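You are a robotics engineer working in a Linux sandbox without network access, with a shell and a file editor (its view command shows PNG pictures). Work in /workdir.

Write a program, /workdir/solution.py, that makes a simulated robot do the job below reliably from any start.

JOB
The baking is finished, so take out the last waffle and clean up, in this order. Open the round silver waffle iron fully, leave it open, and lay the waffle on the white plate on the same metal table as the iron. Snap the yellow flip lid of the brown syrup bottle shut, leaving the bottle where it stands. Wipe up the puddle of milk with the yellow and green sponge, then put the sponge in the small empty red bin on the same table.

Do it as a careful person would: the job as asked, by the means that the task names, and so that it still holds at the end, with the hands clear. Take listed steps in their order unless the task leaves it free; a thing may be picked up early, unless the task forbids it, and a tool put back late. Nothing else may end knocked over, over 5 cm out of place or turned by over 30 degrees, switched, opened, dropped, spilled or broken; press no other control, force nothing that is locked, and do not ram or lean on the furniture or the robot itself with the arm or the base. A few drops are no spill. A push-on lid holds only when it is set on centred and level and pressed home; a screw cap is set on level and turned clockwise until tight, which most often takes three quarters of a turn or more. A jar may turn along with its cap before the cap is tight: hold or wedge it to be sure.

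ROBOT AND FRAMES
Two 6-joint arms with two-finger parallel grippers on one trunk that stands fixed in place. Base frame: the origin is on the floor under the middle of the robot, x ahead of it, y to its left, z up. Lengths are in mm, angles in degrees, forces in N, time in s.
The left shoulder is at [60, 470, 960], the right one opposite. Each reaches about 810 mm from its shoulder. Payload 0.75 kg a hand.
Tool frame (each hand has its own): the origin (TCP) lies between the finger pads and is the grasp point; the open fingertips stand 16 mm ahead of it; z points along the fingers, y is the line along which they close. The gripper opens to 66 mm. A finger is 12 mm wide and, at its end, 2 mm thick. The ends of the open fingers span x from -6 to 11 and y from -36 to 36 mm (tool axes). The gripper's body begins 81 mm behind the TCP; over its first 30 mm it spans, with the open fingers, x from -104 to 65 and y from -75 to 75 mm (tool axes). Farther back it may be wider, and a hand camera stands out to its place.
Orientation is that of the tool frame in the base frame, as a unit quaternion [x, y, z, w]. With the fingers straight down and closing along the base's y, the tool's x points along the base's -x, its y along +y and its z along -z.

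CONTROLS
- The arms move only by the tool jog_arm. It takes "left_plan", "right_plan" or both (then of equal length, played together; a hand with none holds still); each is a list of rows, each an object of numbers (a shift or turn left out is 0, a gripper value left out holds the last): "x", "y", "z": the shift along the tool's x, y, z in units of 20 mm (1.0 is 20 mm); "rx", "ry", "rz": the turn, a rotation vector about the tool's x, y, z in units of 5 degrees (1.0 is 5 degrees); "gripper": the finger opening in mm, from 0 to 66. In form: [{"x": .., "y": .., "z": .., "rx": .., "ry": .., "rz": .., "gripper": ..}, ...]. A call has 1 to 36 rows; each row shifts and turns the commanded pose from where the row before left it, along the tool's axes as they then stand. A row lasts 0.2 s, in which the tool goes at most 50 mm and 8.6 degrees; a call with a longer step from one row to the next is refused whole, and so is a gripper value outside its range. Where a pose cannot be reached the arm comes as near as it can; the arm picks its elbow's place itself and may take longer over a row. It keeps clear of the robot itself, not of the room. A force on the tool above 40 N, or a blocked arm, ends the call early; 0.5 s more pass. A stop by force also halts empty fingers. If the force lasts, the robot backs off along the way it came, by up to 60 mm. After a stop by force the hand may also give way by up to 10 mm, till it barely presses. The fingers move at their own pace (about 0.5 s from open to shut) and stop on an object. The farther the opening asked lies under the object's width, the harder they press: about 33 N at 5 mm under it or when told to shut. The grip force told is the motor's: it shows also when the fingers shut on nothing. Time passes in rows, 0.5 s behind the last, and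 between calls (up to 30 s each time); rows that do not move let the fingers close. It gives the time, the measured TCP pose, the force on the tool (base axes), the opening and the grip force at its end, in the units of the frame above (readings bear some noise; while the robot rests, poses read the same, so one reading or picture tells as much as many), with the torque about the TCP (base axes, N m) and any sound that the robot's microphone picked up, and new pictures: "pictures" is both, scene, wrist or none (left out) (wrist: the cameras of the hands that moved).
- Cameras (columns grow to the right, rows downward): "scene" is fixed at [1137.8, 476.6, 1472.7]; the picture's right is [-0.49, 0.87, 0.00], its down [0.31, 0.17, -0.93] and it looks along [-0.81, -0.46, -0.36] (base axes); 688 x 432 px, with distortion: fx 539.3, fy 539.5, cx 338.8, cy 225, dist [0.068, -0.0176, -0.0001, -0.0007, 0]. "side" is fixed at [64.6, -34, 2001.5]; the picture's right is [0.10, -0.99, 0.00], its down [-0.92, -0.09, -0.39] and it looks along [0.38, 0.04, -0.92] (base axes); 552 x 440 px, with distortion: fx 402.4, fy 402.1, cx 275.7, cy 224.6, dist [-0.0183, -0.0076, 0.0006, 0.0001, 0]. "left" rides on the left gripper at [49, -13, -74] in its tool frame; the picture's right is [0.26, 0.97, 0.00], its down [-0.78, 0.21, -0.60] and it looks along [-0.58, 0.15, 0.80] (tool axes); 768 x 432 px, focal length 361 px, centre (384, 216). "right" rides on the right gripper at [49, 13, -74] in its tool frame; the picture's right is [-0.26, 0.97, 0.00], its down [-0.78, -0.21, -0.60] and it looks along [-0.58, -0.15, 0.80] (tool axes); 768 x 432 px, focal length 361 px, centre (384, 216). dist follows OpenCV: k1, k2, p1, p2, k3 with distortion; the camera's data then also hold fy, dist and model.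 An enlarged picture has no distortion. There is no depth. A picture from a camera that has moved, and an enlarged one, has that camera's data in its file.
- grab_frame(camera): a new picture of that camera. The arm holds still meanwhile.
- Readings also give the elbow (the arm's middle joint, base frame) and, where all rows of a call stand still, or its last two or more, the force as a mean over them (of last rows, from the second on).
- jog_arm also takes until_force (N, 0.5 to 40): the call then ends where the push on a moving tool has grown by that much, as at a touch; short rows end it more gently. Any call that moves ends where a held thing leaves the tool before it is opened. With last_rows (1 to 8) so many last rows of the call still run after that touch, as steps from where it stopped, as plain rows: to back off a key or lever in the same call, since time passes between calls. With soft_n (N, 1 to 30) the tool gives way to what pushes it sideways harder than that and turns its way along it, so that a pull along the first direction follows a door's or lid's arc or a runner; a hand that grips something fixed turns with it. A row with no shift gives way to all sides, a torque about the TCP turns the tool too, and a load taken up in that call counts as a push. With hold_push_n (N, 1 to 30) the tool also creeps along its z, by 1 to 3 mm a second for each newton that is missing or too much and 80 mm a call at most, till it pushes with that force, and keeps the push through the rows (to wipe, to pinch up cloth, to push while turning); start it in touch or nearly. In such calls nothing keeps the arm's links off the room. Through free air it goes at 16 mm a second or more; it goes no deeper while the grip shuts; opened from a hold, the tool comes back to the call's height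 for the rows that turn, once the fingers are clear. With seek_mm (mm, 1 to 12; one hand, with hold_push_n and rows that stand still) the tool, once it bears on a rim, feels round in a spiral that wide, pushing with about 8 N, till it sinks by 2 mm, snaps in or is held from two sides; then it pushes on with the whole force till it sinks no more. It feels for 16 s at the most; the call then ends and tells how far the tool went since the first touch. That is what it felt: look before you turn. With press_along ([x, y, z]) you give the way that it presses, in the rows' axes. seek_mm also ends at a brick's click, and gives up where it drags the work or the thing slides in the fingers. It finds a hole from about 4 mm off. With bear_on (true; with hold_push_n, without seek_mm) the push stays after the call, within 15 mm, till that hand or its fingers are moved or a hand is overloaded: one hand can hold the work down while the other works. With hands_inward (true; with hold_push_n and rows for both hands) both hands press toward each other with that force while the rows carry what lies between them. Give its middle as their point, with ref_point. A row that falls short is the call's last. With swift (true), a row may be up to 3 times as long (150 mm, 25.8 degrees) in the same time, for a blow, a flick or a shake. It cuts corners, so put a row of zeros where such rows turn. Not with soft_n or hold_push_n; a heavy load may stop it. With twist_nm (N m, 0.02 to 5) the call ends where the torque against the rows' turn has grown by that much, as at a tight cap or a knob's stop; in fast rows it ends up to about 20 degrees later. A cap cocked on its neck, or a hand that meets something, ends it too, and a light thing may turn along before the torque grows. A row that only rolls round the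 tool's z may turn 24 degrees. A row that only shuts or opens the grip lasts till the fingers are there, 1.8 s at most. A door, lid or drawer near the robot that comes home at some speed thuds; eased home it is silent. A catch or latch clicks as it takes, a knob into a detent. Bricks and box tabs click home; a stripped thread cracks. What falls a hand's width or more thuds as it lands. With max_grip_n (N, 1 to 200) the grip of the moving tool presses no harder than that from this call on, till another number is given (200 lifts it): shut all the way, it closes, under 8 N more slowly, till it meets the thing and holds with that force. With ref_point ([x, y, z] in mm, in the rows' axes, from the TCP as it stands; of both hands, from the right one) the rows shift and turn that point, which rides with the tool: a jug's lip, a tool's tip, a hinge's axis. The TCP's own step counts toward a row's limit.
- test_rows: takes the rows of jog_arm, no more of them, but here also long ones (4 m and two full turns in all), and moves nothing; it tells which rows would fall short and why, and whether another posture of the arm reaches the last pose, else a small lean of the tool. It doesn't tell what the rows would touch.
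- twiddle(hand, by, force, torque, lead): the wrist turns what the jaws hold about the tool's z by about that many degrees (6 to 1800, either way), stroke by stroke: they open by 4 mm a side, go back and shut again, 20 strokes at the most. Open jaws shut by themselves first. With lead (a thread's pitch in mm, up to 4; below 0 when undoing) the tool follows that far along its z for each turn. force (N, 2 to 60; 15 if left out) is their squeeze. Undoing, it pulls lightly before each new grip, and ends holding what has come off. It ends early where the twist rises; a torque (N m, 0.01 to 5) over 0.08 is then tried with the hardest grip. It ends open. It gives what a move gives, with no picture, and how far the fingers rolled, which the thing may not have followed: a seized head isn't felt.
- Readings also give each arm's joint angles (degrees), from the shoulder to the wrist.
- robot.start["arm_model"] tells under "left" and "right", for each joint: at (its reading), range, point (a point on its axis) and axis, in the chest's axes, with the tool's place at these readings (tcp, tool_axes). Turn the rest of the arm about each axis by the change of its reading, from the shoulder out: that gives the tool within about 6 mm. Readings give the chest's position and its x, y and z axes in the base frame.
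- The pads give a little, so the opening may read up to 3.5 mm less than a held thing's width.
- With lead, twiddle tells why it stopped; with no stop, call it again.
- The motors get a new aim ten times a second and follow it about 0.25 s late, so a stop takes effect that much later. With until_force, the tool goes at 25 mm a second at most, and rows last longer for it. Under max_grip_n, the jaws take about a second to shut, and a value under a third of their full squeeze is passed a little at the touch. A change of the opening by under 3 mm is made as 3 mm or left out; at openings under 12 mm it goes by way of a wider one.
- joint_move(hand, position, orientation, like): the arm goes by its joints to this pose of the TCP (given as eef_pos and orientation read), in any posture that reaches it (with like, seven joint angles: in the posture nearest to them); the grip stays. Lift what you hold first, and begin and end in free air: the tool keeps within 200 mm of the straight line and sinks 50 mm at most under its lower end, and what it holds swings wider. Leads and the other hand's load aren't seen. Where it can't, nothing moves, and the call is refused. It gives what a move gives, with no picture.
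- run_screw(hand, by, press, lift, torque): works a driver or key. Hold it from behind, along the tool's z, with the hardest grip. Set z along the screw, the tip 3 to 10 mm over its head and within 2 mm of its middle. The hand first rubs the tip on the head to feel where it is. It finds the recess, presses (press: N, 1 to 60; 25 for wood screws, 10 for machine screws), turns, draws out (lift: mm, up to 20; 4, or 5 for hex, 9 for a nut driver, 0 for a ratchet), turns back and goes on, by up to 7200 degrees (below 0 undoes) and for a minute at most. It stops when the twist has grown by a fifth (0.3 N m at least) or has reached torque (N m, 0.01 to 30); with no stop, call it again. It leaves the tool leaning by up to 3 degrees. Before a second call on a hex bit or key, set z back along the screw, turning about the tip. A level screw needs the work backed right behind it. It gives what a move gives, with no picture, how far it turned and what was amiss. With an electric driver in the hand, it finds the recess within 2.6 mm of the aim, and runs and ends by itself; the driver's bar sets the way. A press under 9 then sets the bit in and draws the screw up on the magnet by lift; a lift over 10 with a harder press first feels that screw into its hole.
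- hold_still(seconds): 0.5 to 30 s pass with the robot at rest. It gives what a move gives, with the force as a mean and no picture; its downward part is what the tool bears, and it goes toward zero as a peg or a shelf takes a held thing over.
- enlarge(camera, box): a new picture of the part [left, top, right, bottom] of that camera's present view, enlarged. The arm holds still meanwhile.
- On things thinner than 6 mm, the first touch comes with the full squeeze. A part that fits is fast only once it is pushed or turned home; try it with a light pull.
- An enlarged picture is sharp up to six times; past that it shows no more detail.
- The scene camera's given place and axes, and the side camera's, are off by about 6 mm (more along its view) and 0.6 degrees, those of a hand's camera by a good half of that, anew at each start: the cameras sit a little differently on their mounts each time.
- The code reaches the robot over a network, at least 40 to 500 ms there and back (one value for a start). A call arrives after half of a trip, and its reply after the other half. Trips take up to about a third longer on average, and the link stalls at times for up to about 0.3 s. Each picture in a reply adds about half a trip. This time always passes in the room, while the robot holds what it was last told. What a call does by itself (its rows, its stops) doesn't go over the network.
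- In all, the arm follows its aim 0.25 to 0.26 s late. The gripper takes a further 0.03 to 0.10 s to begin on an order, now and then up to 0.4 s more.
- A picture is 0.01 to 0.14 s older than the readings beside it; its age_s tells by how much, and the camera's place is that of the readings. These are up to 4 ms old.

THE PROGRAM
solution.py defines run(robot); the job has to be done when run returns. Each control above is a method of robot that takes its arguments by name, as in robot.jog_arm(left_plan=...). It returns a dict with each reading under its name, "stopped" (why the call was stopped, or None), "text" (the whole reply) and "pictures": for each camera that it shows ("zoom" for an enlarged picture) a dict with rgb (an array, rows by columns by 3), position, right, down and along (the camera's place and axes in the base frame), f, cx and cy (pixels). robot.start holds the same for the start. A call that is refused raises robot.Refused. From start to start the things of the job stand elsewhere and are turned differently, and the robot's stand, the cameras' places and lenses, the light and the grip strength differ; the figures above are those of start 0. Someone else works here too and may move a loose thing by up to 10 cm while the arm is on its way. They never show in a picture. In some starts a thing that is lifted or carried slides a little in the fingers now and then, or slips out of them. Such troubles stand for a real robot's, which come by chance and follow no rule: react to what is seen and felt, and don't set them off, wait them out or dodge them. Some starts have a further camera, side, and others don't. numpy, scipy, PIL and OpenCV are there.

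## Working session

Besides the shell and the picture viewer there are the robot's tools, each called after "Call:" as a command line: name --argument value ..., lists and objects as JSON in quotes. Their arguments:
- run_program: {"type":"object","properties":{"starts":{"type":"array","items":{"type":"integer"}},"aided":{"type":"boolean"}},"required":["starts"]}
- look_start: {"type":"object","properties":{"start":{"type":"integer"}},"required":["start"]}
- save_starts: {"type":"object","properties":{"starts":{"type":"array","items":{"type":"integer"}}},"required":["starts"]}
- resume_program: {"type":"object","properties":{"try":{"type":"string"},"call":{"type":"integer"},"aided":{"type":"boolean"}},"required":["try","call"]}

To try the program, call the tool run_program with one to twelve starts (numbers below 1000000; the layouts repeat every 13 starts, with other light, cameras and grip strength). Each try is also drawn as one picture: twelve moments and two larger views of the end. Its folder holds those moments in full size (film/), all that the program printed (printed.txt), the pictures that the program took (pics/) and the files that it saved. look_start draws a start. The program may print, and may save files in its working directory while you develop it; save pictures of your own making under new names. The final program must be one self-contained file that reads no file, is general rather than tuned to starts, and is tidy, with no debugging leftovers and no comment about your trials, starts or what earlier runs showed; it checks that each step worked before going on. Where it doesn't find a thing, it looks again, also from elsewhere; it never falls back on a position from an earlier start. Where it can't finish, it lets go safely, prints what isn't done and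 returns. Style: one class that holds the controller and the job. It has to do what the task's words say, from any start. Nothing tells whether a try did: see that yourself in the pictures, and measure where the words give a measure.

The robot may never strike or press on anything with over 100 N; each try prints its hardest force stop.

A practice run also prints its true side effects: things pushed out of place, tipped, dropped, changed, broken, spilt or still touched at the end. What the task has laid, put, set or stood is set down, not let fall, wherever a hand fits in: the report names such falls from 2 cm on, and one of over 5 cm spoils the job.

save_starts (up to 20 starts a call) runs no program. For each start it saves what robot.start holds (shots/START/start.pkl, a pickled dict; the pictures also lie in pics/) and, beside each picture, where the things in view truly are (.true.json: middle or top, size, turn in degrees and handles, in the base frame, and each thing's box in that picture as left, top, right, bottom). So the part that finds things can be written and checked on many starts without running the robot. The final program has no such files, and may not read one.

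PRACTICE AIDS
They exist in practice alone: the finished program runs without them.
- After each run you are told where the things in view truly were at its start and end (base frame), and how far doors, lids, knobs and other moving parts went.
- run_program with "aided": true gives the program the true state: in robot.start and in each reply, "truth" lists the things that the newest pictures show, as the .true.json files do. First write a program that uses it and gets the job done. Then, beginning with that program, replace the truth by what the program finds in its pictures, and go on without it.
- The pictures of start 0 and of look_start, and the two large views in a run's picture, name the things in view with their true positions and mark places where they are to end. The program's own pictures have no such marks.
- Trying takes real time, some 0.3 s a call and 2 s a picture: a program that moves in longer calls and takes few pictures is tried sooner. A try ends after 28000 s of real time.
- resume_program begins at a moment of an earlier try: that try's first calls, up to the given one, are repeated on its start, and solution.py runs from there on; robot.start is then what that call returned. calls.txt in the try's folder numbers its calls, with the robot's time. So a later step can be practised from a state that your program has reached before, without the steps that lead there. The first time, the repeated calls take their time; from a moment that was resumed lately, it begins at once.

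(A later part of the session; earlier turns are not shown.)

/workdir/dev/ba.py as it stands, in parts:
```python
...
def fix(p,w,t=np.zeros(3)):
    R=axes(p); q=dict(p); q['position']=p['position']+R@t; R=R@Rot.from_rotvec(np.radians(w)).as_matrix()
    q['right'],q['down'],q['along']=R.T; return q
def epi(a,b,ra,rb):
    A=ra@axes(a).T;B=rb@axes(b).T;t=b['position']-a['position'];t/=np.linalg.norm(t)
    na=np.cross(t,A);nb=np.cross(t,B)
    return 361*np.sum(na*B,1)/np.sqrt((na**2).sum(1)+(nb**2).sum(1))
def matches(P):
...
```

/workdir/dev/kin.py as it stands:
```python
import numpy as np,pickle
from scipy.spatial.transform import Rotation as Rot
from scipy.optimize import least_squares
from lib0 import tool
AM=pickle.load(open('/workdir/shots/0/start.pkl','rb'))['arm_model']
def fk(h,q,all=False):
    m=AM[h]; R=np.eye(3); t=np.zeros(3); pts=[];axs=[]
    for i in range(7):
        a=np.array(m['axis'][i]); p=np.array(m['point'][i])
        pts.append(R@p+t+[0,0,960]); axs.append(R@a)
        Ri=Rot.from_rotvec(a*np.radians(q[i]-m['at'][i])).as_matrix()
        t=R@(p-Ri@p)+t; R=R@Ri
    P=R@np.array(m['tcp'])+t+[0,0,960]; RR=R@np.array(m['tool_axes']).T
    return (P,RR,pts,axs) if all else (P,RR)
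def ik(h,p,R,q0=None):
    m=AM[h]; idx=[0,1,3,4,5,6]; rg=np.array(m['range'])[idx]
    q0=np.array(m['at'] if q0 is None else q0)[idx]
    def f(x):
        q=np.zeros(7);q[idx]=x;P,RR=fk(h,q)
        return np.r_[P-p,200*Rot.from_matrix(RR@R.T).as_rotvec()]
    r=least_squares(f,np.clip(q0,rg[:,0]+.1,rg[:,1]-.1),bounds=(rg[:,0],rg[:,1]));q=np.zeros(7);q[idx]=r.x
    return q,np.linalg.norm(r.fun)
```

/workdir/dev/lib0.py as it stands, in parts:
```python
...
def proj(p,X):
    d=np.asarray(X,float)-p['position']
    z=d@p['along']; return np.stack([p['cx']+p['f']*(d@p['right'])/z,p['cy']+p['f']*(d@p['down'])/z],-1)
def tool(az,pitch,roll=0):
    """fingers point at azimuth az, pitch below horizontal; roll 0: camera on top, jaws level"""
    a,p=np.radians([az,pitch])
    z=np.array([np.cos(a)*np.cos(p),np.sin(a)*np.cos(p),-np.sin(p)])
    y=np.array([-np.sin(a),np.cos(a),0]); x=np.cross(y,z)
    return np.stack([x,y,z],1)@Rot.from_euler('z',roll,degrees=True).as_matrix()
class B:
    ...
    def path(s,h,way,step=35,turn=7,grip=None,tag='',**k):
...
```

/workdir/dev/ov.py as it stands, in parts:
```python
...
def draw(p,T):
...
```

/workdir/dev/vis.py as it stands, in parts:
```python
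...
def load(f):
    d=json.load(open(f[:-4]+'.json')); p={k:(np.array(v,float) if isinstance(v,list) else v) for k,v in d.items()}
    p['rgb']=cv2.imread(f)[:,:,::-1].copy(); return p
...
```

View /workdir/view/a.png

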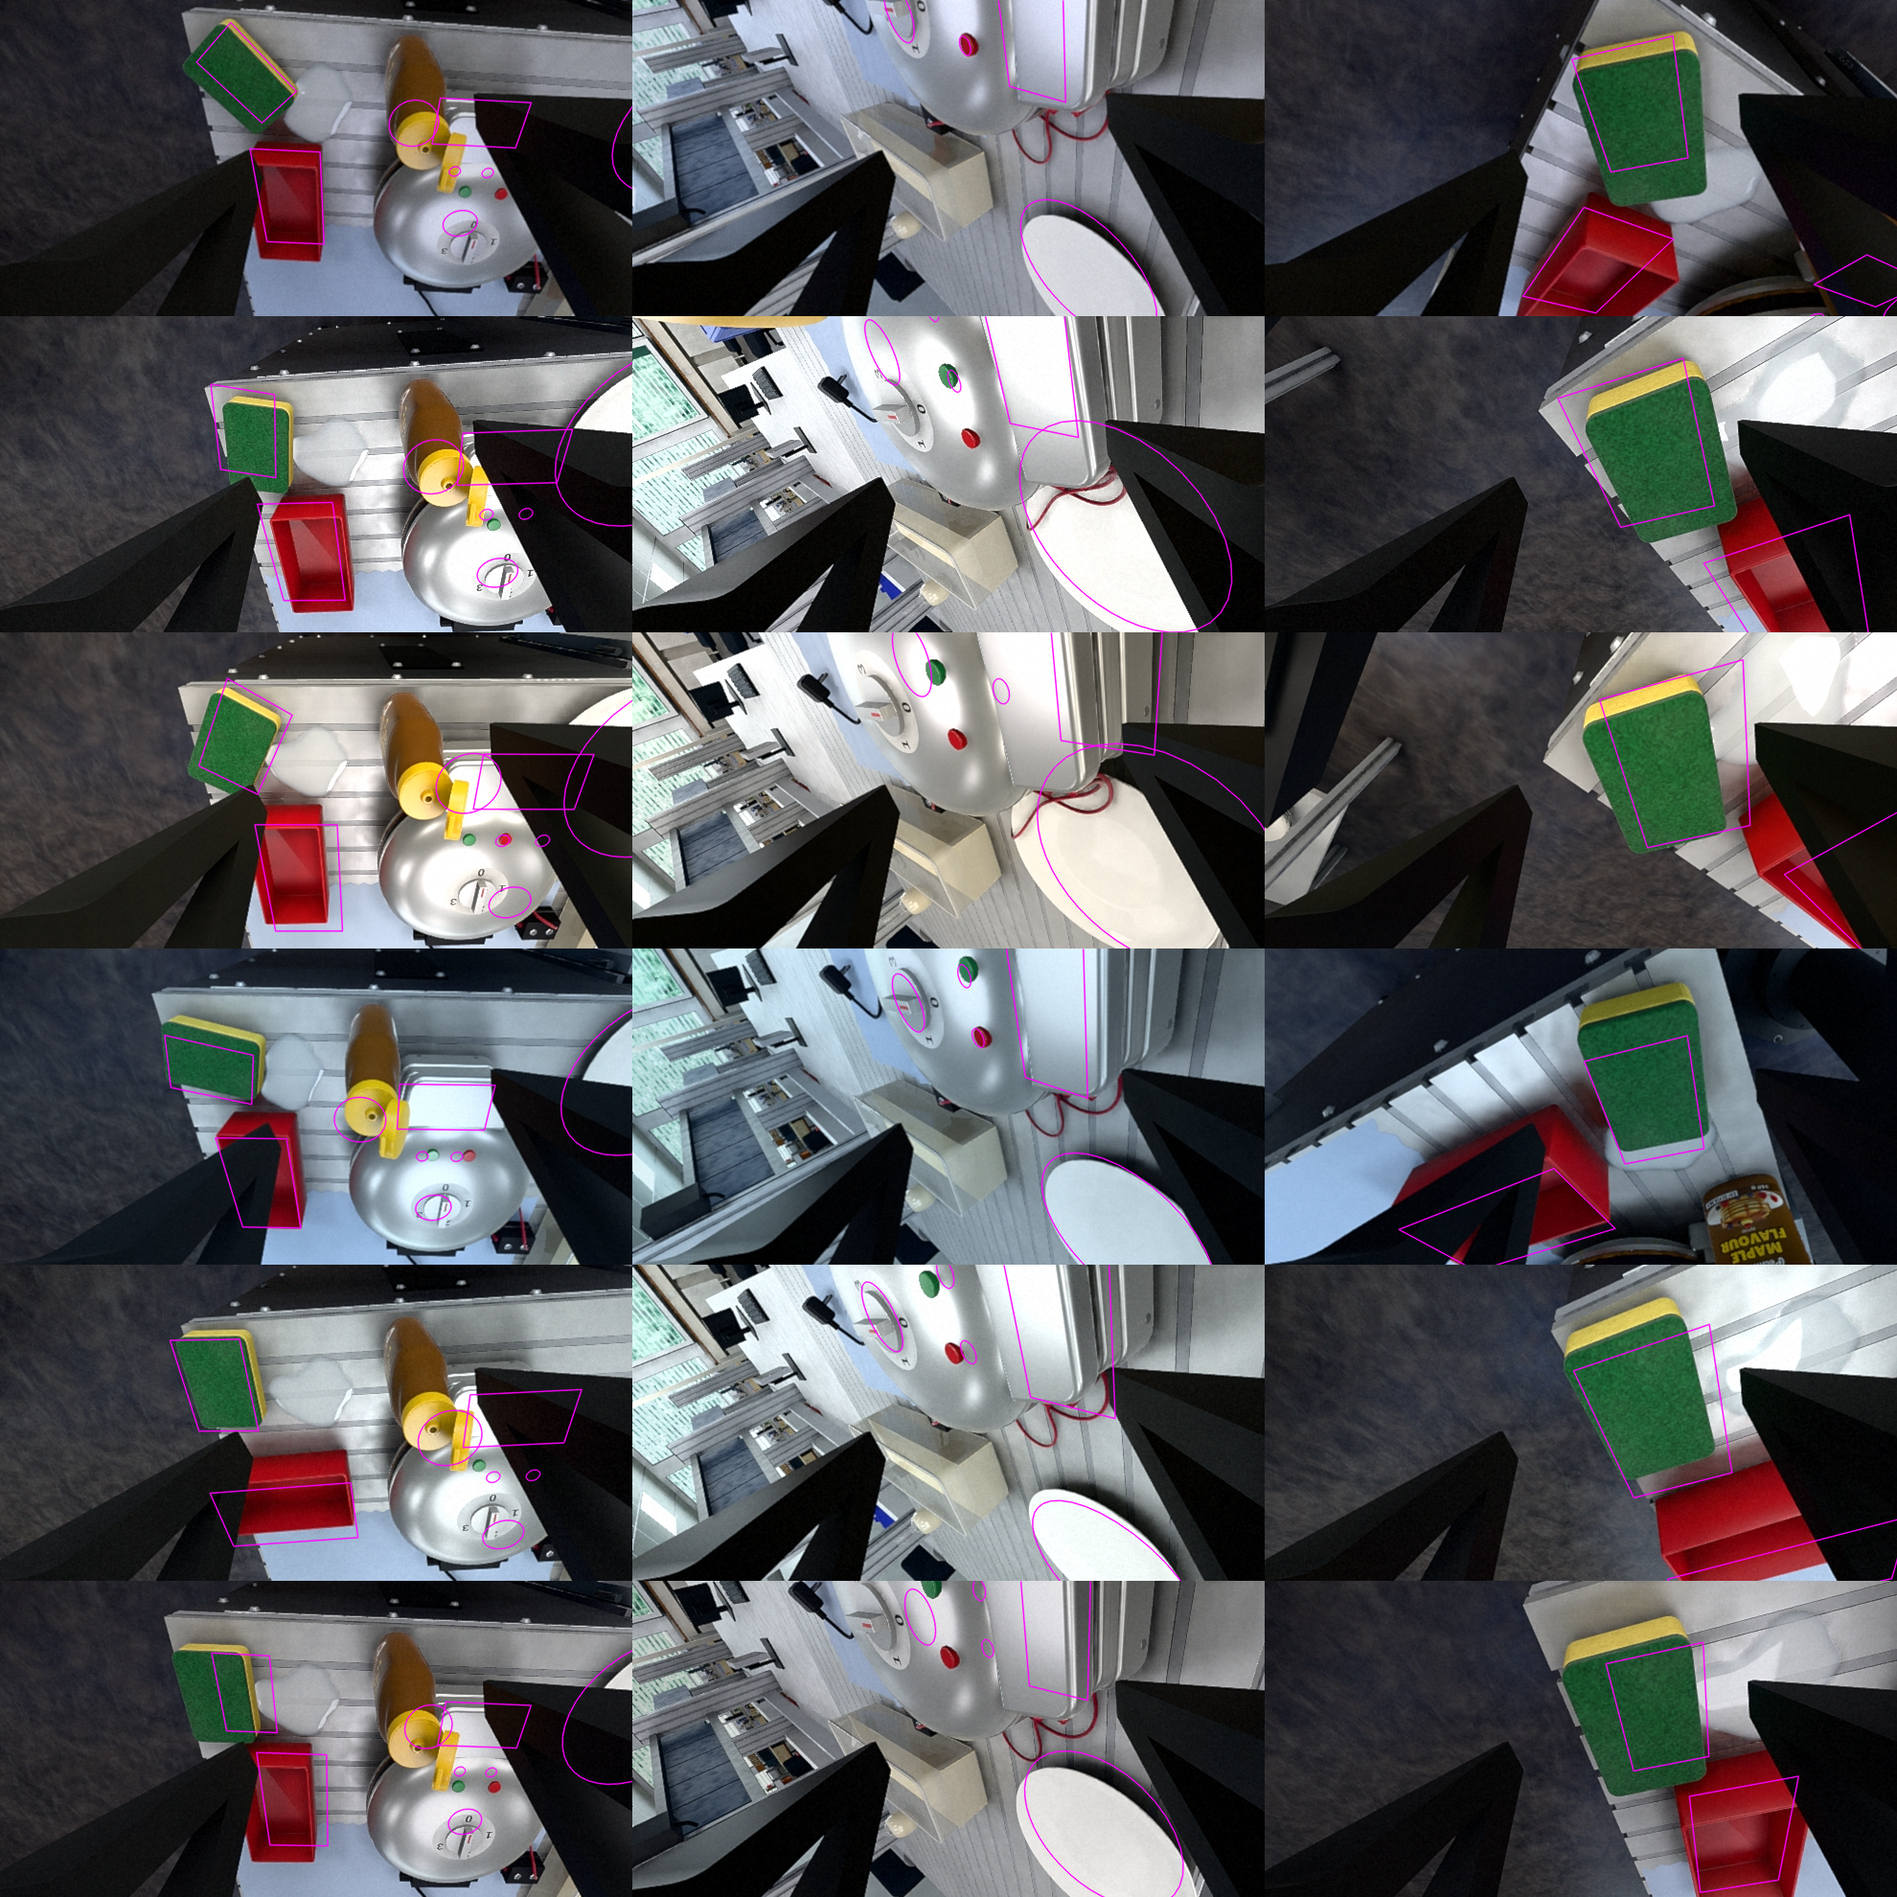

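```bash
cd /workdir && cat > dev/ba2.py <<'E'
import sys
sys.path.insert(0,'dev')
from ba import *
from kin import fk
def fixq(p,x):
    q=p['q']; dq=np.zeros(7); dq[[0,1,3,4,5,6]]=x[6:12]
    P0,R0=p['fk']; P1,R1=fk('right',q+dq); D=R1@R0.T
    o=dict(p); o['position']=P1+D@(p['position']-P0) if MODE==0 else P0+D@(p['position']-P0)
    for k in('right','down','along'): o[k]=D@p[k]
    return fix(o,x[:3],x[3:6])
if __name__=='__main__':
  rows=[]
  for s in (2,4,7,10,16,21):
    d=pickle.load(open(f'runs/015_start{s}/log.pkl','rb'))
    T={t['name']:t for t in d['start']['truth']}
    P=[dict(l['o']['pictures']['right'],q=np.array(l['o']['right_joint angles'])) for l in d['log'] if l['o'].get('pictures') and l['h']=='right']
    for p in P: p['fk']=fk('right',p['q'])
    t0=time.time();M=matches(P)
    for MODE in (1,0):
      def res(x):
        Q=[fixq(p,x) for p in P]
        return np.concatenate([epi(Q[i],Q[j],a,b) for i,j,a,b in M])
      x=np.zeros(12)
      for fs in (5,2,.7): 
        def f(x): r=res(x); return np.r_[np.sign(r)*fs*np.sqrt(np.log1p((r/fs)**2)),x[:3]*3,x[3:6]/2,x[6:]/2]
        x=least_squares(f,x,max_nfev=15).x
      r=res(x); print(s,MODE,x,len(r),np.median(abs(r)).round(2))
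    rows.append(np.hstack([draw(fixq(P[int(i)],x),T)[:330,:660] for i in sys.argv[1:]]))
  cv2.imwrite('view/a.png',np.vstack(rows))
E
python3 dev/ba2.py 1 3 8
```

```text
2 1 [ 0.3  0.2  0.   0.8  2.2  1.   0.3 -0.1 -0.1 -1.7 -0.7 -2.9] 1280 0.41
2 0 [ 0.3  0.1 -0.1  2.1  0.9  1.  -0.  -0.2  0.2 -1.6 -0.8 -3. ] 1280 0.4
4 1 [-0.4 -0.3 -0.2  2.5 -0.7  0.  -0.5  0.6  0.6  3.1  1.6  3.5] 1459 0.74
4 0 [-0.1 -0.1 -0.   1.9  0.  -1.7 -0.   0.3  0.3  3.1  2.2  3.7] 1459 0.52
7 1 [-0.2 -0.   0.  -2.3  5.3  2.2 -1.4  0.3  0.3  4.3  0.8 -0.2] 1354 0.66
7 0 [-0.2  0.1  0.1 -2.1  2.5  2.7  0.   0.6 -0.2  4.3  1.   0.1] 1354 0.39
10 1 [ 0.1  0.4  0.4 -3.4 -7.2 -6.1  0.1 -0.4 -0.4  0.3  2.2 -0.6] 1352 0.74
10 0 [-0.2  0.4  0.3 -2.3 -6.  -6.4  0.  -0.4 -0.6  0.4  2.  -0.7] 1352 0.7
16 1 [ 0.2  0.4  0.4  0.8 -0.5  0.7 -0.7 -0.5 -0.5  1.8  1.3  3.2] 1428 0.55
16 0 [-0.   0.4  0.3  2.   0.5 -0.3  0.   0.3 -0.8  1.8  0.7  3.3] 1428 0.52
21 1 [-0.5  0.2 -0.   1.1 -2.4 -0.4 -0.8  0.6  0.6  2.4 -1.6 -2.6] 1220 0.56
21 0 [-0.2  0.1 -0.1  1.3  0.8  2.1  0.   0.2  0.4  2.2 -1.  -2.3] 1220 0.46
```

View /workdir/view/a.png

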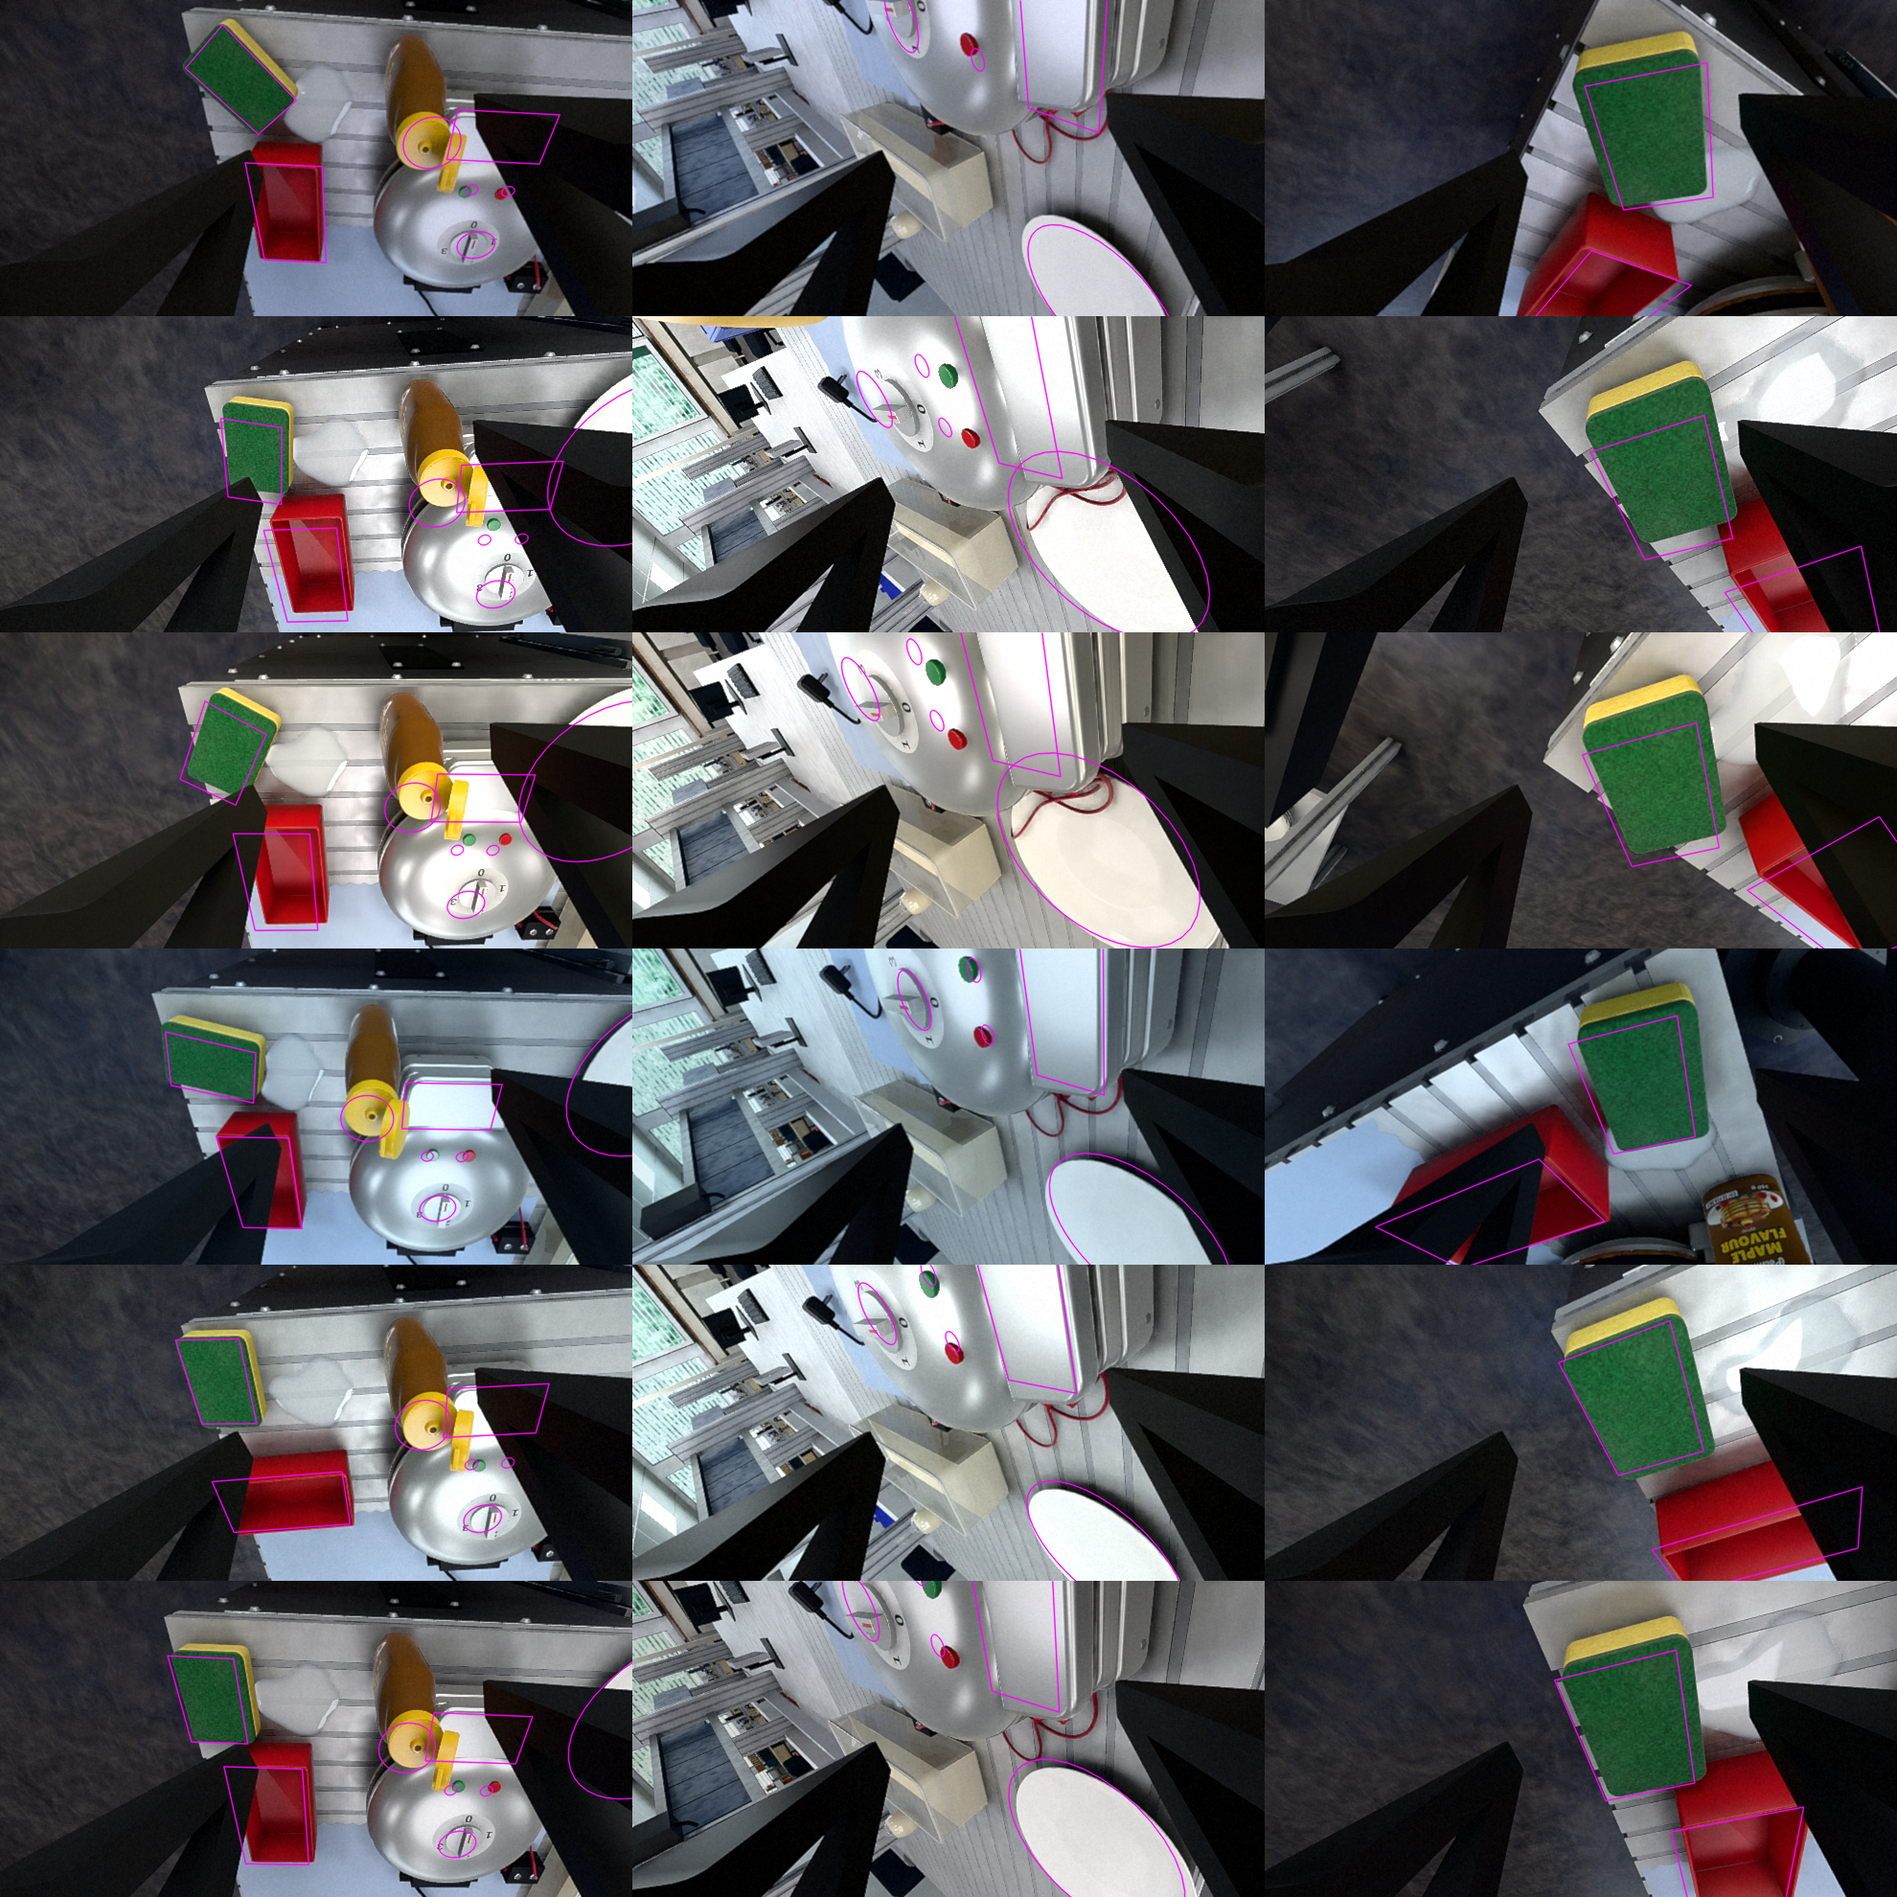

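```bash
cd /workdir && cat > dev/ba3.py <<'E'
import sys
sys.path.insert(0,'dev')
from ba import *
from kin import fk
def lamps(p,T):
    y=T['waffle iron lid']['pivot'][1]; im=cv2.GaussianBlur(p['rgb'].astype(np.float32),(0,0),1)+8
    r,g,b=im.transpose(2,0,1); out=[]
    for k,(X,m) in enumerate((((424,y+18,945),(r>1.25*g)&(r>1.2*b)&(r>70)),((424,y-18,945),(g>1.2*r)&(g>1.04*b)&(g>60)))):
        X=np.array(X,float); z=(X-p['position'])@p['along']
        if z<30: continue
        c=proj(p,X); rad=361*5.5/z
        n,l,st,ce=cv2.connectedComponentsWithStats(m.astype(np.uint8))
        for i in range(1,n):
            if np.linalg.norm(ce[i]-c)<45 and .55<st[i,4]/(np.pi*rad**2)<1.6 and st[i,4]>.6*st[i,2]*st[i,3]:
                x0,y0,w,h=st[i,:4]
                if x0>3 and y0>3 and im[y0-3:y0+h+3,x0-3:x0+w+3].max(2).min()>45: out.append((k,X,ce[i]))
    return out
def fixq(p,x,K):
    q=p['q']; dq=np.zeros(7); dq[[0,1,3,4,5,6]]=x[6:12]
    P0,R0=p['fk']; P1,R1=fk('right',q+dq); D=R1@R0.T
    o=dict(p); o['position']=P0+K*(P1-P0)+D@(p['position']-P0)+x[12:15]; o['e']=K*(P1-P0)+x[12:15]
    for k in('right','down','along'): o[k]=D@p[k]
    return fix(o,x[:3],x[3:6])
if __name__=='__main__':
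  rows=[]
  for s in (2,4,7,10,16,21):
    d=pickle.load(open(f'runs/015_start{s}/log.pkl','rb'))
    T={t['name']:t for t in d['start']['truth']}
    P=[dict(l['o']['pictures']['right'],q=np.array(l['o']['right_joint angles']),tcp=l['o']['right_eef_pos']) for l in d['log'] if l['o'].get('pictures') and l['h']=='right']
    for p in P: p['fk']=fk('right',p['q'])
    M=matches(P); A=[(i,*a) for i,p in enumerate(P) for a in lamps(p,T)]
    print(s,'fk-read',np.abs([p['fk'][0]-p['tcp'] for p in P]).max(0),np.mean([p['fk'][0]-p['tcp'] for p in P],0),len(A))
    def res(x):
        Q=[fixq(p,x,x[15]) for p in P]
        return np.concatenate([epi(Q[i],Q[j],a,b) for i,j,a,b in M]),np.concatenate([proj(Q[i],X)-c for i,k,X,c in A])
    x=np.zeros(16);x[15]=.5
    for fs in (5,2,.7): 
        def f(x): 
            r,a=res(x); rb=lambda r,fs:np.sign(r)*fs*np.sqrt(np.log1p((r/fs)**2))
            return np.r_[rb(r,fs),rb(a,3*fs),x[:3]*2,x[3:6]/4,x[6:12]/4,x[12:15]/20,x[15]-.5]
        x=least_squares(f,x,max_nfev=15).x
    r,a=res(x); print(s,x,np.median(abs(r)).round(2),np.median(abs(a)).round(2))
    print(np.array([fixq(p,x,x[15])['e'] for p in P]).T)
E
python3 dev/ba3.py
```

```text
2 fk-read [0.6 0.4 0.5] [ 0.1 -0.1  0.1] 10
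2 [ 0.3  0.  -0.1  3.4  3.3  1.1  2.  -0.2  0.3 -1.6 -1.  -3.   7.6 -8.3  1.8  1. ] 0.39 0.41
[[ 7.6  4.2 -0.  -3.6 -6.2 -6.7  2.1  2.3  7.6  6.7  5.8  5.8]
 [-4.1 -2.5 -1.1  2.9  4.3  5.3 -1.4 -0.8 -3.8 -2.3 -2.1  0.9]
 [ 1.2  1.5  1.9  5.   3.8  3.3  1.7  1.7  1.2  1.5  1.5  1.7]]
4 fk-read [0.5 0.4 0.3] [-0.   0.   0.1] 2
4 [-0.1 -0.1 -0.1  3.2  1.2 -3.3 -1.3  0.4  0.1  3.1  2.2  3.8  9.2 -0.2  0.6  1.2] 0.54 0.03
[[ -0.    1.7   5.4  12.2  18.6  19.    3.    2.5  -1.8  -1.4  -0.4   0.4]
 [  0.6  -3.7  -6.7 -17.  -21.3 -22.4  -5.3  -5.1  -2.3  -3.5  -1.7  -2.1]
 [ -1.7  -2.5  -3.3 -11.8  -7.9  -6.7  -3.1  -3.3  -4.4  -4.8  -2.6  -3.3]]
7 fk-read [0.3 0.5 0.7] [-0.   0.   0.2] 5
7 [-0.2  0.1  0.1 -2.3  2.3  3.1 -0.9  0.6 -0.3  4.3  1.   0.1  7.2 -4.7  1.2  1. ] 0.39 0.17
[[  0.6  -0.8   0.2   4.4  11.4  11.9  -0.6  -0.5  -1.3  -0.1   0.1   1.9]
 [  4.1   0.8  -2.2 -11.9 -18.7 -20.   -0.5   0.1   1.3   0.5   3.    2.9]
 [  0.5  -0.5  -1.6 -11.9 -11.3 -10.4  -1.2  -1.3  -2.4  -2.6  -0.3  -1.2]]
10 fk-read [0.3 0.5 0.4] [-0.1  0.1  0. ] 10
10 [ -0.2   0.4   0.4  -5.1  -2.9 -13.2  -0.7  -1.   -0.2   0.3   2.2  -0.8   2.7   4.6 -10.9   0.7] 0.68 0.81
[[-3.1 -0.7  1.4  5.5  6.3  6.5 -0.5 -0.6 -2.2 -1.2 -1.7 -2. ]
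 [-0.4 -2.4 -3.4 -3.2 -2.2 -1.6 -2.3 -1.8  3.4  2.9  0.5  0.5]
 [-7.1 -6.2 -4.9 -5.4 -3.  -2.2 -5.9 -5.7 -6.7 -6.7 -6.5 -5.3]]
16 fk-read [0.4 0.4 0.6] [ 0.  -0.1  0.2] 6
16 [-0.   0.4  0.4  0.8 -0.5  2.5 -0.1  0.2 -0.6  1.8  0.6  3.3  2.9 -3.7 -3.6  1.2] 0.53 0.35
[[-0.7 -2.1 -2.5  0.5  3.8  4.2 -2.3 -1.9  0.9  2.1 -0.1  1.1]
 [ 1.8  0.2 -1.6 -4.4 -7.4 -7.7 -0.2  0.5  2.3  1.8  2.3  2.6]
 [-0.7 -1.  -1.6 -5.8 -5.6 -5.1 -1.3 -1.2 -1.3 -1.6 -0.8 -1.1]]
21 fk-read [0.5 0.5 0.6] [-0.1  0.   0.2] 8
21 [-0.3  0.1 -0.   1.4  0.1  4.2 -0.5  0.1  0.3  2.2 -0.9 -2.3  0.4 -4.3  3.7  1. ] 0.45 0.42
[[  0.3  -1.1  -0.8  -1.5   1.9   2.   -1.1  -0.9  -0.5  -0.3  -0.6   0.7]
 [  1.9   1.1   0.2  -5.2  -9.6 -10.7   0.6   0.5   0.6  -0.5   0.9   0.4]
 [  1.5   1.3   1.1  -4.8  -6.7  -6.5   1.    1.    1.1   1.3   1.3   1. ]]
```

```bash
cd /workdir && cat > dev/lag2.py <<'E'
import sys,pickle
sys.path.insert(0,'dev')
from kin import *
np.set_printoptions(precision=2,suppress=True,linewidth=200)
D={}
for s in (2,4,7,10,16,21):
    d=pickle.load(open(f'runs/015_start{s}/log.pkl','rb')); q0=np.array(d['start']['right_joint angles']); L=[]
    for l in d['log']:
        if l['h']!='right': continue
        q=np.array(l['o']['right_joint angles']); qc,_=ik('right',*l['cmd'],q)
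        qm,_=ik('right',np.array(l['o']['right_eef_pos']),Rot.from_quat(l['o']['right_orientation']).as_matrix(),q)
        L.append((qm,qc-qm,qm-q0,q-qm)); q0=qm
    D[s]=np.array(L)[:,:,[0,1,3,4,5,6]]
print('q noise',D[2][:,3].std(0),D[2][:,3].mean(0))
for i in range(len(D[2])):
    print(i,D[2][i,0].round(0),'dq',D[2][i,2].round(1),'lag',D[2][i,1],'| j1',np.array([D[s][i,1,1] for s in D]),'j2',np.array([D[s][i,1,2] for s in D])) if i<27 else None
E
python3 dev/lag2.py
```

```text
q noise [0.04 0.06 0.07 0.04 0.07 0.06] [-0.01 -0.01  0.    0.02 -0.01  0.02]
0 [ 30. -18.  91.  -0. 107.  15.] dq [30.4  1.6  0.3 -0.4 -1.6 15.4] lag [ 0.14  0.53 -0.47  0.36 -0.7   0.07] | j1 [0.53 0.71 0.57 0.43 0.62 0.68] j2 [-0.47 -0.49 -0.72 -0.04 -1.03 -0.73]
1 [ 49.  -3.  76.  -0. 107.  34.] dq [ 18.3  14.9 -15.2  -0.1  -0.1  18.2] lag [-0.07  0.32 -0.33  0.44 -0.2  -0.01] | j1 [0.32 0.76 0.07 0.64 0.65 0.56] j2 [-0.33 -1.32 -0.04 -0.64 -1.13 -1.14]
2 [ 59.  20.  44.  -0. 116.  44.] dq [ 10.4  23.3 -31.9  -0.    8.8  10.2] lag [ 0.09 -0.19  0.29  0.5  -0.47  0.37] | j1 [-0.19  0.01  0.24  0.15  0.18  0.21] j2 [ 0.29 -0.13 -0.83 -1.54 -0.95 -0.99]
3 [ 75.   9. 100. -53.  64.   2.] dq [ 15.8 -11.4  56.4 -52.8 -51.5 -42.2] lag [ 0.16 -2.39  0.87 -0.36 -0.92  0.07] | j1 [-2.39 -2.22 -2.09 -1.92 -2.19 -2.1 ] j2 [0.87 0.48 0.42 0.55 0.31 0.43]
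4 [ 83.  14. 114. -88.  73.  36.] dq [  7.6   4.7  13.4 -34.3   8.5  34. ] lag [ 0.32  0.17  0.42 -0.26  0.28  0.79] | j1 [ 0.17  0.23  0.09  0.03 -0.02  0.02] j2 [0.42 0.33 0.3  0.94 0.2  0.38]
5 [ 79.  20. 113. -91.  71.  40.] dq [-3.3  5.8 -0.8 -3.7 -2.1  4.3] lag [ 0.08  0.05 -0.58 -0.09 -0.34  0.58] | j1 [ 0.05  0.16  0.08  0.23  0.24 -0.02] j2 [-0.58 -0.48 -0.66 -0.43 -0.86 -0.74]
6 [ 74.  -1.  86. -24.  77. -11.] dq [ -5.6 -20.3 -27.2  67.7   6.7 -50.7] lag [-0.46 -2.04 -0.88  1.14  0.27 -0.36] | j1 [-2.04 -1.74 -2.07 -1.48 -1.7  -1.72] j2 [-0.88 -1.11 -0.29 -1.04 -0.92 -0.92]
7 [ 53.   9.  66.  -1. 106.  52.] dq [-20.9   9.4 -19.9  22.9  28.2  62.7] lag [-0.45 -0.13 -0.37  0.65  0.27  0.18] | j1 [-0.13  0.41 -0.11  0.18  0.06  0.1 ] j2 [-0.37 -0.83 -0.12 -0.3  -0.3  -0.42]
8 [48. 10. 71. -0. 99. 48.] dq [-4.6  1.2  4.9  0.1 -6.7 -4.1] lag [-0.6  -0.01  0.71  0.51 -0.4  -0.52] | j1 [-0.01  0.23  0.2   0.56 -0.53  0.24] j2 [0.71 0.53 0.49 0.33 1.7  0.24]
9 [ 25.  -9.  90.  -0. 100. -17.] dq [-23.4 -19.3  19.2   0.2   1.2 -65.3] lag [-0.34 -1.62  0.64  0.3   0.27 -0.62] | j1 [-1.62 -1.16 -1.32 -1.32 -1.29 -1.06] j2 [0.64 0.13 0.67 0.99 0.81 0.24]
10 [ 15. -21. 128.   5.  65. -29.] dq [ -9.5 -11.4  37.5   4.9 -34.7 -11.3] lag [-0.67 -0.87  0.43  0.54 -0.4  -0.92] | j1 [-0.87 -1.23 -0.6   1.08 -0.69 -0.79] j2 [0.43 0.19 0.67 0.12 1.15 0.29]
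11 [ 18. -12. 128.   5.  54. -26.] dq [  3.2   9.1   0.5   0.1 -11.2   2.2] lag [ 0.14  0.95  0.3   0.34 -0.81 -0.02] | j1 [0.95 0.51 0.52 0.69 1.31 0.92] j2 [ 0.3   0.14  0.44  0.31  0.46 -0.13]
12 [ 24. -12.  96.  -0.  96.   9.] dq [  5.7  -0.3 -32.1  -4.8  41.7  35.4] lag [ 0.24  0.46 -0.86  0.21  0.7   0.32] | j1 [ 0.46  0.03  0.22 -0.29  0.53 -0.08] j2 [-0.86 -0.99 -1.24 -0.93 -0.32 -1.07]
13 [ 34.  -6. 104.  -0.  81.  19.] dq [  9.7   5.8   8.2  -0.1 -14.4   9.9] lag [-0.11  0.27  0.48  0.36 -0.03 -0.23] | j1 [0.27 0.12 0.77 0.76 0.39 0.73] j2 [ 0.48  0.61 -0.21  0.6   0.81  0.09]
14 [23. 11. 84. -0. 85.  8.] dq [-11.   17.2 -20.3   0.1   3.9 -11.1] lag [-0.2   0.46 -0.9   0.22  0.39 -0.28] | j1 [0.46 0.27 0.6  0.88 0.3  0.53] j2 [-0.9  -0.49 -0.85 -1.02 -0.41 -0.87]
15 [23. 11. 80. -0. 89.  8.] dq [ 0.   0.1 -3.5 -0.2  3.6  0.1] lag [-0.22  0.18 -1.    0.41  0.58 -0.41] | j1 [ 0.18 -0.12  0.28  0.41 -0.22  0.01] j2 [-1.   -0.24 -0.79 -0.69 -0.02 -0.53]
16 [23. 11. 79. -0. 90.  8.] dq [-0.   0.1 -1.4  0.1  1.2 -0.2] lag [-0.18  0.05 -0.55  0.3   0.3  -0.25] | j1 [ 0.05 -0.05  0.26  0.35 -0.23  0.04] j2 [-0.55 -0.5  -0.55 -0.49 -0.38 -0.48]
17 [23. 11. 78. -0. 91.  8.] dq [ 0.  -0.  -0.8 -0.1  0.9  0. ] lag [-0.22  0.1  -0.77  0.38  0.33 -0.28] | j1 [ 0.1  -0.06  0.19  0.38 -0.28  0.05] j2 [-0.77 -0.39 -0.36 -0.67 -0.46 -0.6 ]
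18 [23. 11. 78. -0. 91.  8.] dq [-0.   0.  -0.1 -0.   0.  -0. ] lag [-0.21  0.08 -0.71  0.38  0.28 -0.27] | j1 [ 0.08 -0.08  0.17  0.34 -0.3   0.02] j2 [-0.71 -0.31 -0.29 -0.57 -0.36 -0.49]
19 [23. 11. 78. -0. 91.  8.] dq [-0.   0.   0.   0.1 -0.6 -0. ] lag [-0.19  0.06  0.27  0.31 -0.05 -0.25] | j1 [ 0.06 -0.06  0.14  0.32 -0.21  0.03] j2 [0.27 0.31 0.47 0.22 0.48 0.41]
20 [23. 11. 79. -0. 90.  8.] dq [ 0.  -0.   0.9 -0.  -0.9  0. ] lag [-0.2   0.1   0.28  0.31 -0.11 -0.27] | j1 [ 0.1  -0.09  0.16  0.31 -0.23  0.07] j2 [0.28 0.42 0.35 0.5  0.37 0.3 ]
21 [23. 11. 80. -0. 89.  8.] dq [-0.   0.   0.9  0.  -1.  -0. ] lag [-0.18  0.09  0.27  0.31 -0.09 -0.25] | j1 [ 0.09 -0.2   0.2   0.25 -0.2   0.03] j2 [0.27 0.72 0.52 0.77 0.77 0.55]
22 [23. 11. 81. -0. 88.  8.] dq [-0.   0.   0.7 -0.  -0.7 -0. ] lag [-0.17  0.09  0.47  0.31 -0.29 -0.25] | j1 [ 0.09 -0.09  0.18  0.27 -0.11  0.05] j2 [0.47 0.43 0.48 0.46 0.25 0.46]
23 [23. 11. 82. -0. 87.  8.] dq [ 0.  -0.1  1.  -0.  -1.1  0. ] lag [-0.19  0.19  0.32  0.34 -0.13 -0.28] | j1 [ 0.19 -0.04  0.13  0.18 -0.07  0.07] j2 [0.32 0.52 0.58 0.64 0.14 0.37]
24 [23. 11. 82. -0. 86.  8.] dq [ 0.   0.   0.7 -0.  -0.9  0. ] lag [-0.2   0.23  0.46  0.37 -0.2  -0.3 ] | j1 [ 0.23 -0.02  0.19  0.25 -0.02  0.2 ] j2 [0.46 0.56 0.52 0.59 0.2  0.41]
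25 [23. 11. 82. -0. 86.  8.] dq [-0.  -0.   0.1  0.  -0.1 -0. ] lag [-0.19  0.23  0.38  0.37 -0.12 -0.29] | j1 [ 0.23 -0.02  0.13  0.25 -0.02  0.12] j2 [0.38 0.51 0.53 0.39 0.14 0.44]
26 [22. 12. 82. -0. 86.  8.] dq [-0.3  0.8 -0.1  0.1  0.  -0.3] lag [-0.19  0.35 -0.76  0.3   0.21 -0.28] | j1 [0.35 0.4  0.22 0.26 0.57 0.32] j2 [-0.76 -0.44 -0.5  -0.58 -0.92 -0.53]
```

```bash
cd /workdir && cat > dev/lag3.py <<'E'
import sys,pickle
sys.path.insert(0,'dev')
from kin import *
np.set_printoptions(precision=2,suppress=True,linewidth=200)
S=np.array([np.r_[d['right_eef_pos'],np.degrees(Rot.from_matrix(Rot.from_quat(d['right_orientation']).as_matrix()@tool(0,90).T).as_rotvec())] for d in (pickle.load(open(f'shots/{s}/start.pkl','rb')) for s in range(40))]); print(S.mean(0),S.std(0))
for mode in (0,1):
  L=[]
  for s in (2,4,7,10,16,21):
    d=pickle.load(open(f'runs/015_start{s}/log.pkl','rb')); q0=np.array(d['start']['right_joint angles'])
    p0=np.array(d['start']['right_eef_pos']);R0=Rot.from_quat(d['start']['right_orientation']).as_matrix()
    for l in d['log']:
        if l['h']!='right': continue
        c,C=l['cmd']
        if mode: D=tool(0,90)@R0.T; c=np.array([300,-470,1160])+D@(c-p0); C=D@C
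        q=np.array(l['o']['right_joint angles']); qc,_=ik('right',c,C,q)
        qm,_=ik('right',np.array(l['o']['right_eef_pos']),Rot.from_quat(l['o']['right_orientation']).as_matrix(),q)
        L.append((qm,qc-qm,qm-q0)); q0=qm
  L=np.array(L); print('mode',mode)
  for j in (0,1,3,4,5,6):
    a=L[L[:,2,j]>.5,1,j];b=L[L[:,2,j]<-.5,1,j]; print(j,'+ %.2f %.2f  - %.2f %.2f'%(a.mean(),a.std(),b.mean(),b.std()))
E
python3 dev/lag3.py
```

```text
[ 300.47 -470.08 1158.14   -0.05    0.39    0.05] [0.24 0.27 0.19 0.08 0.06 0.14]
mode 0
0 + 0.11 0.18  - -0.39 0.26
1 + 0.33 0.30  - -1.35 0.80
3 + 0.44 0.34  - -0.62 0.33
4 + 0.83 0.35  - -0.12 0.21
5 + 0.19 0.30  - -0.42 0.27
6 + 0.16 0.25  - -0.35 0.27
mode 1
0 + 0.20 0.18  - -0.31 0.25
1 + 0.18 0.28  - -1.51 0.78
3 + 0.17 0.36  - -0.92 0.35
4 + 0.64 0.22  - -0.35 0.26
5 + 0.32 0.29  - -0.30 0.26
6 + 0.19 0.21  - -0.30 0.26
```

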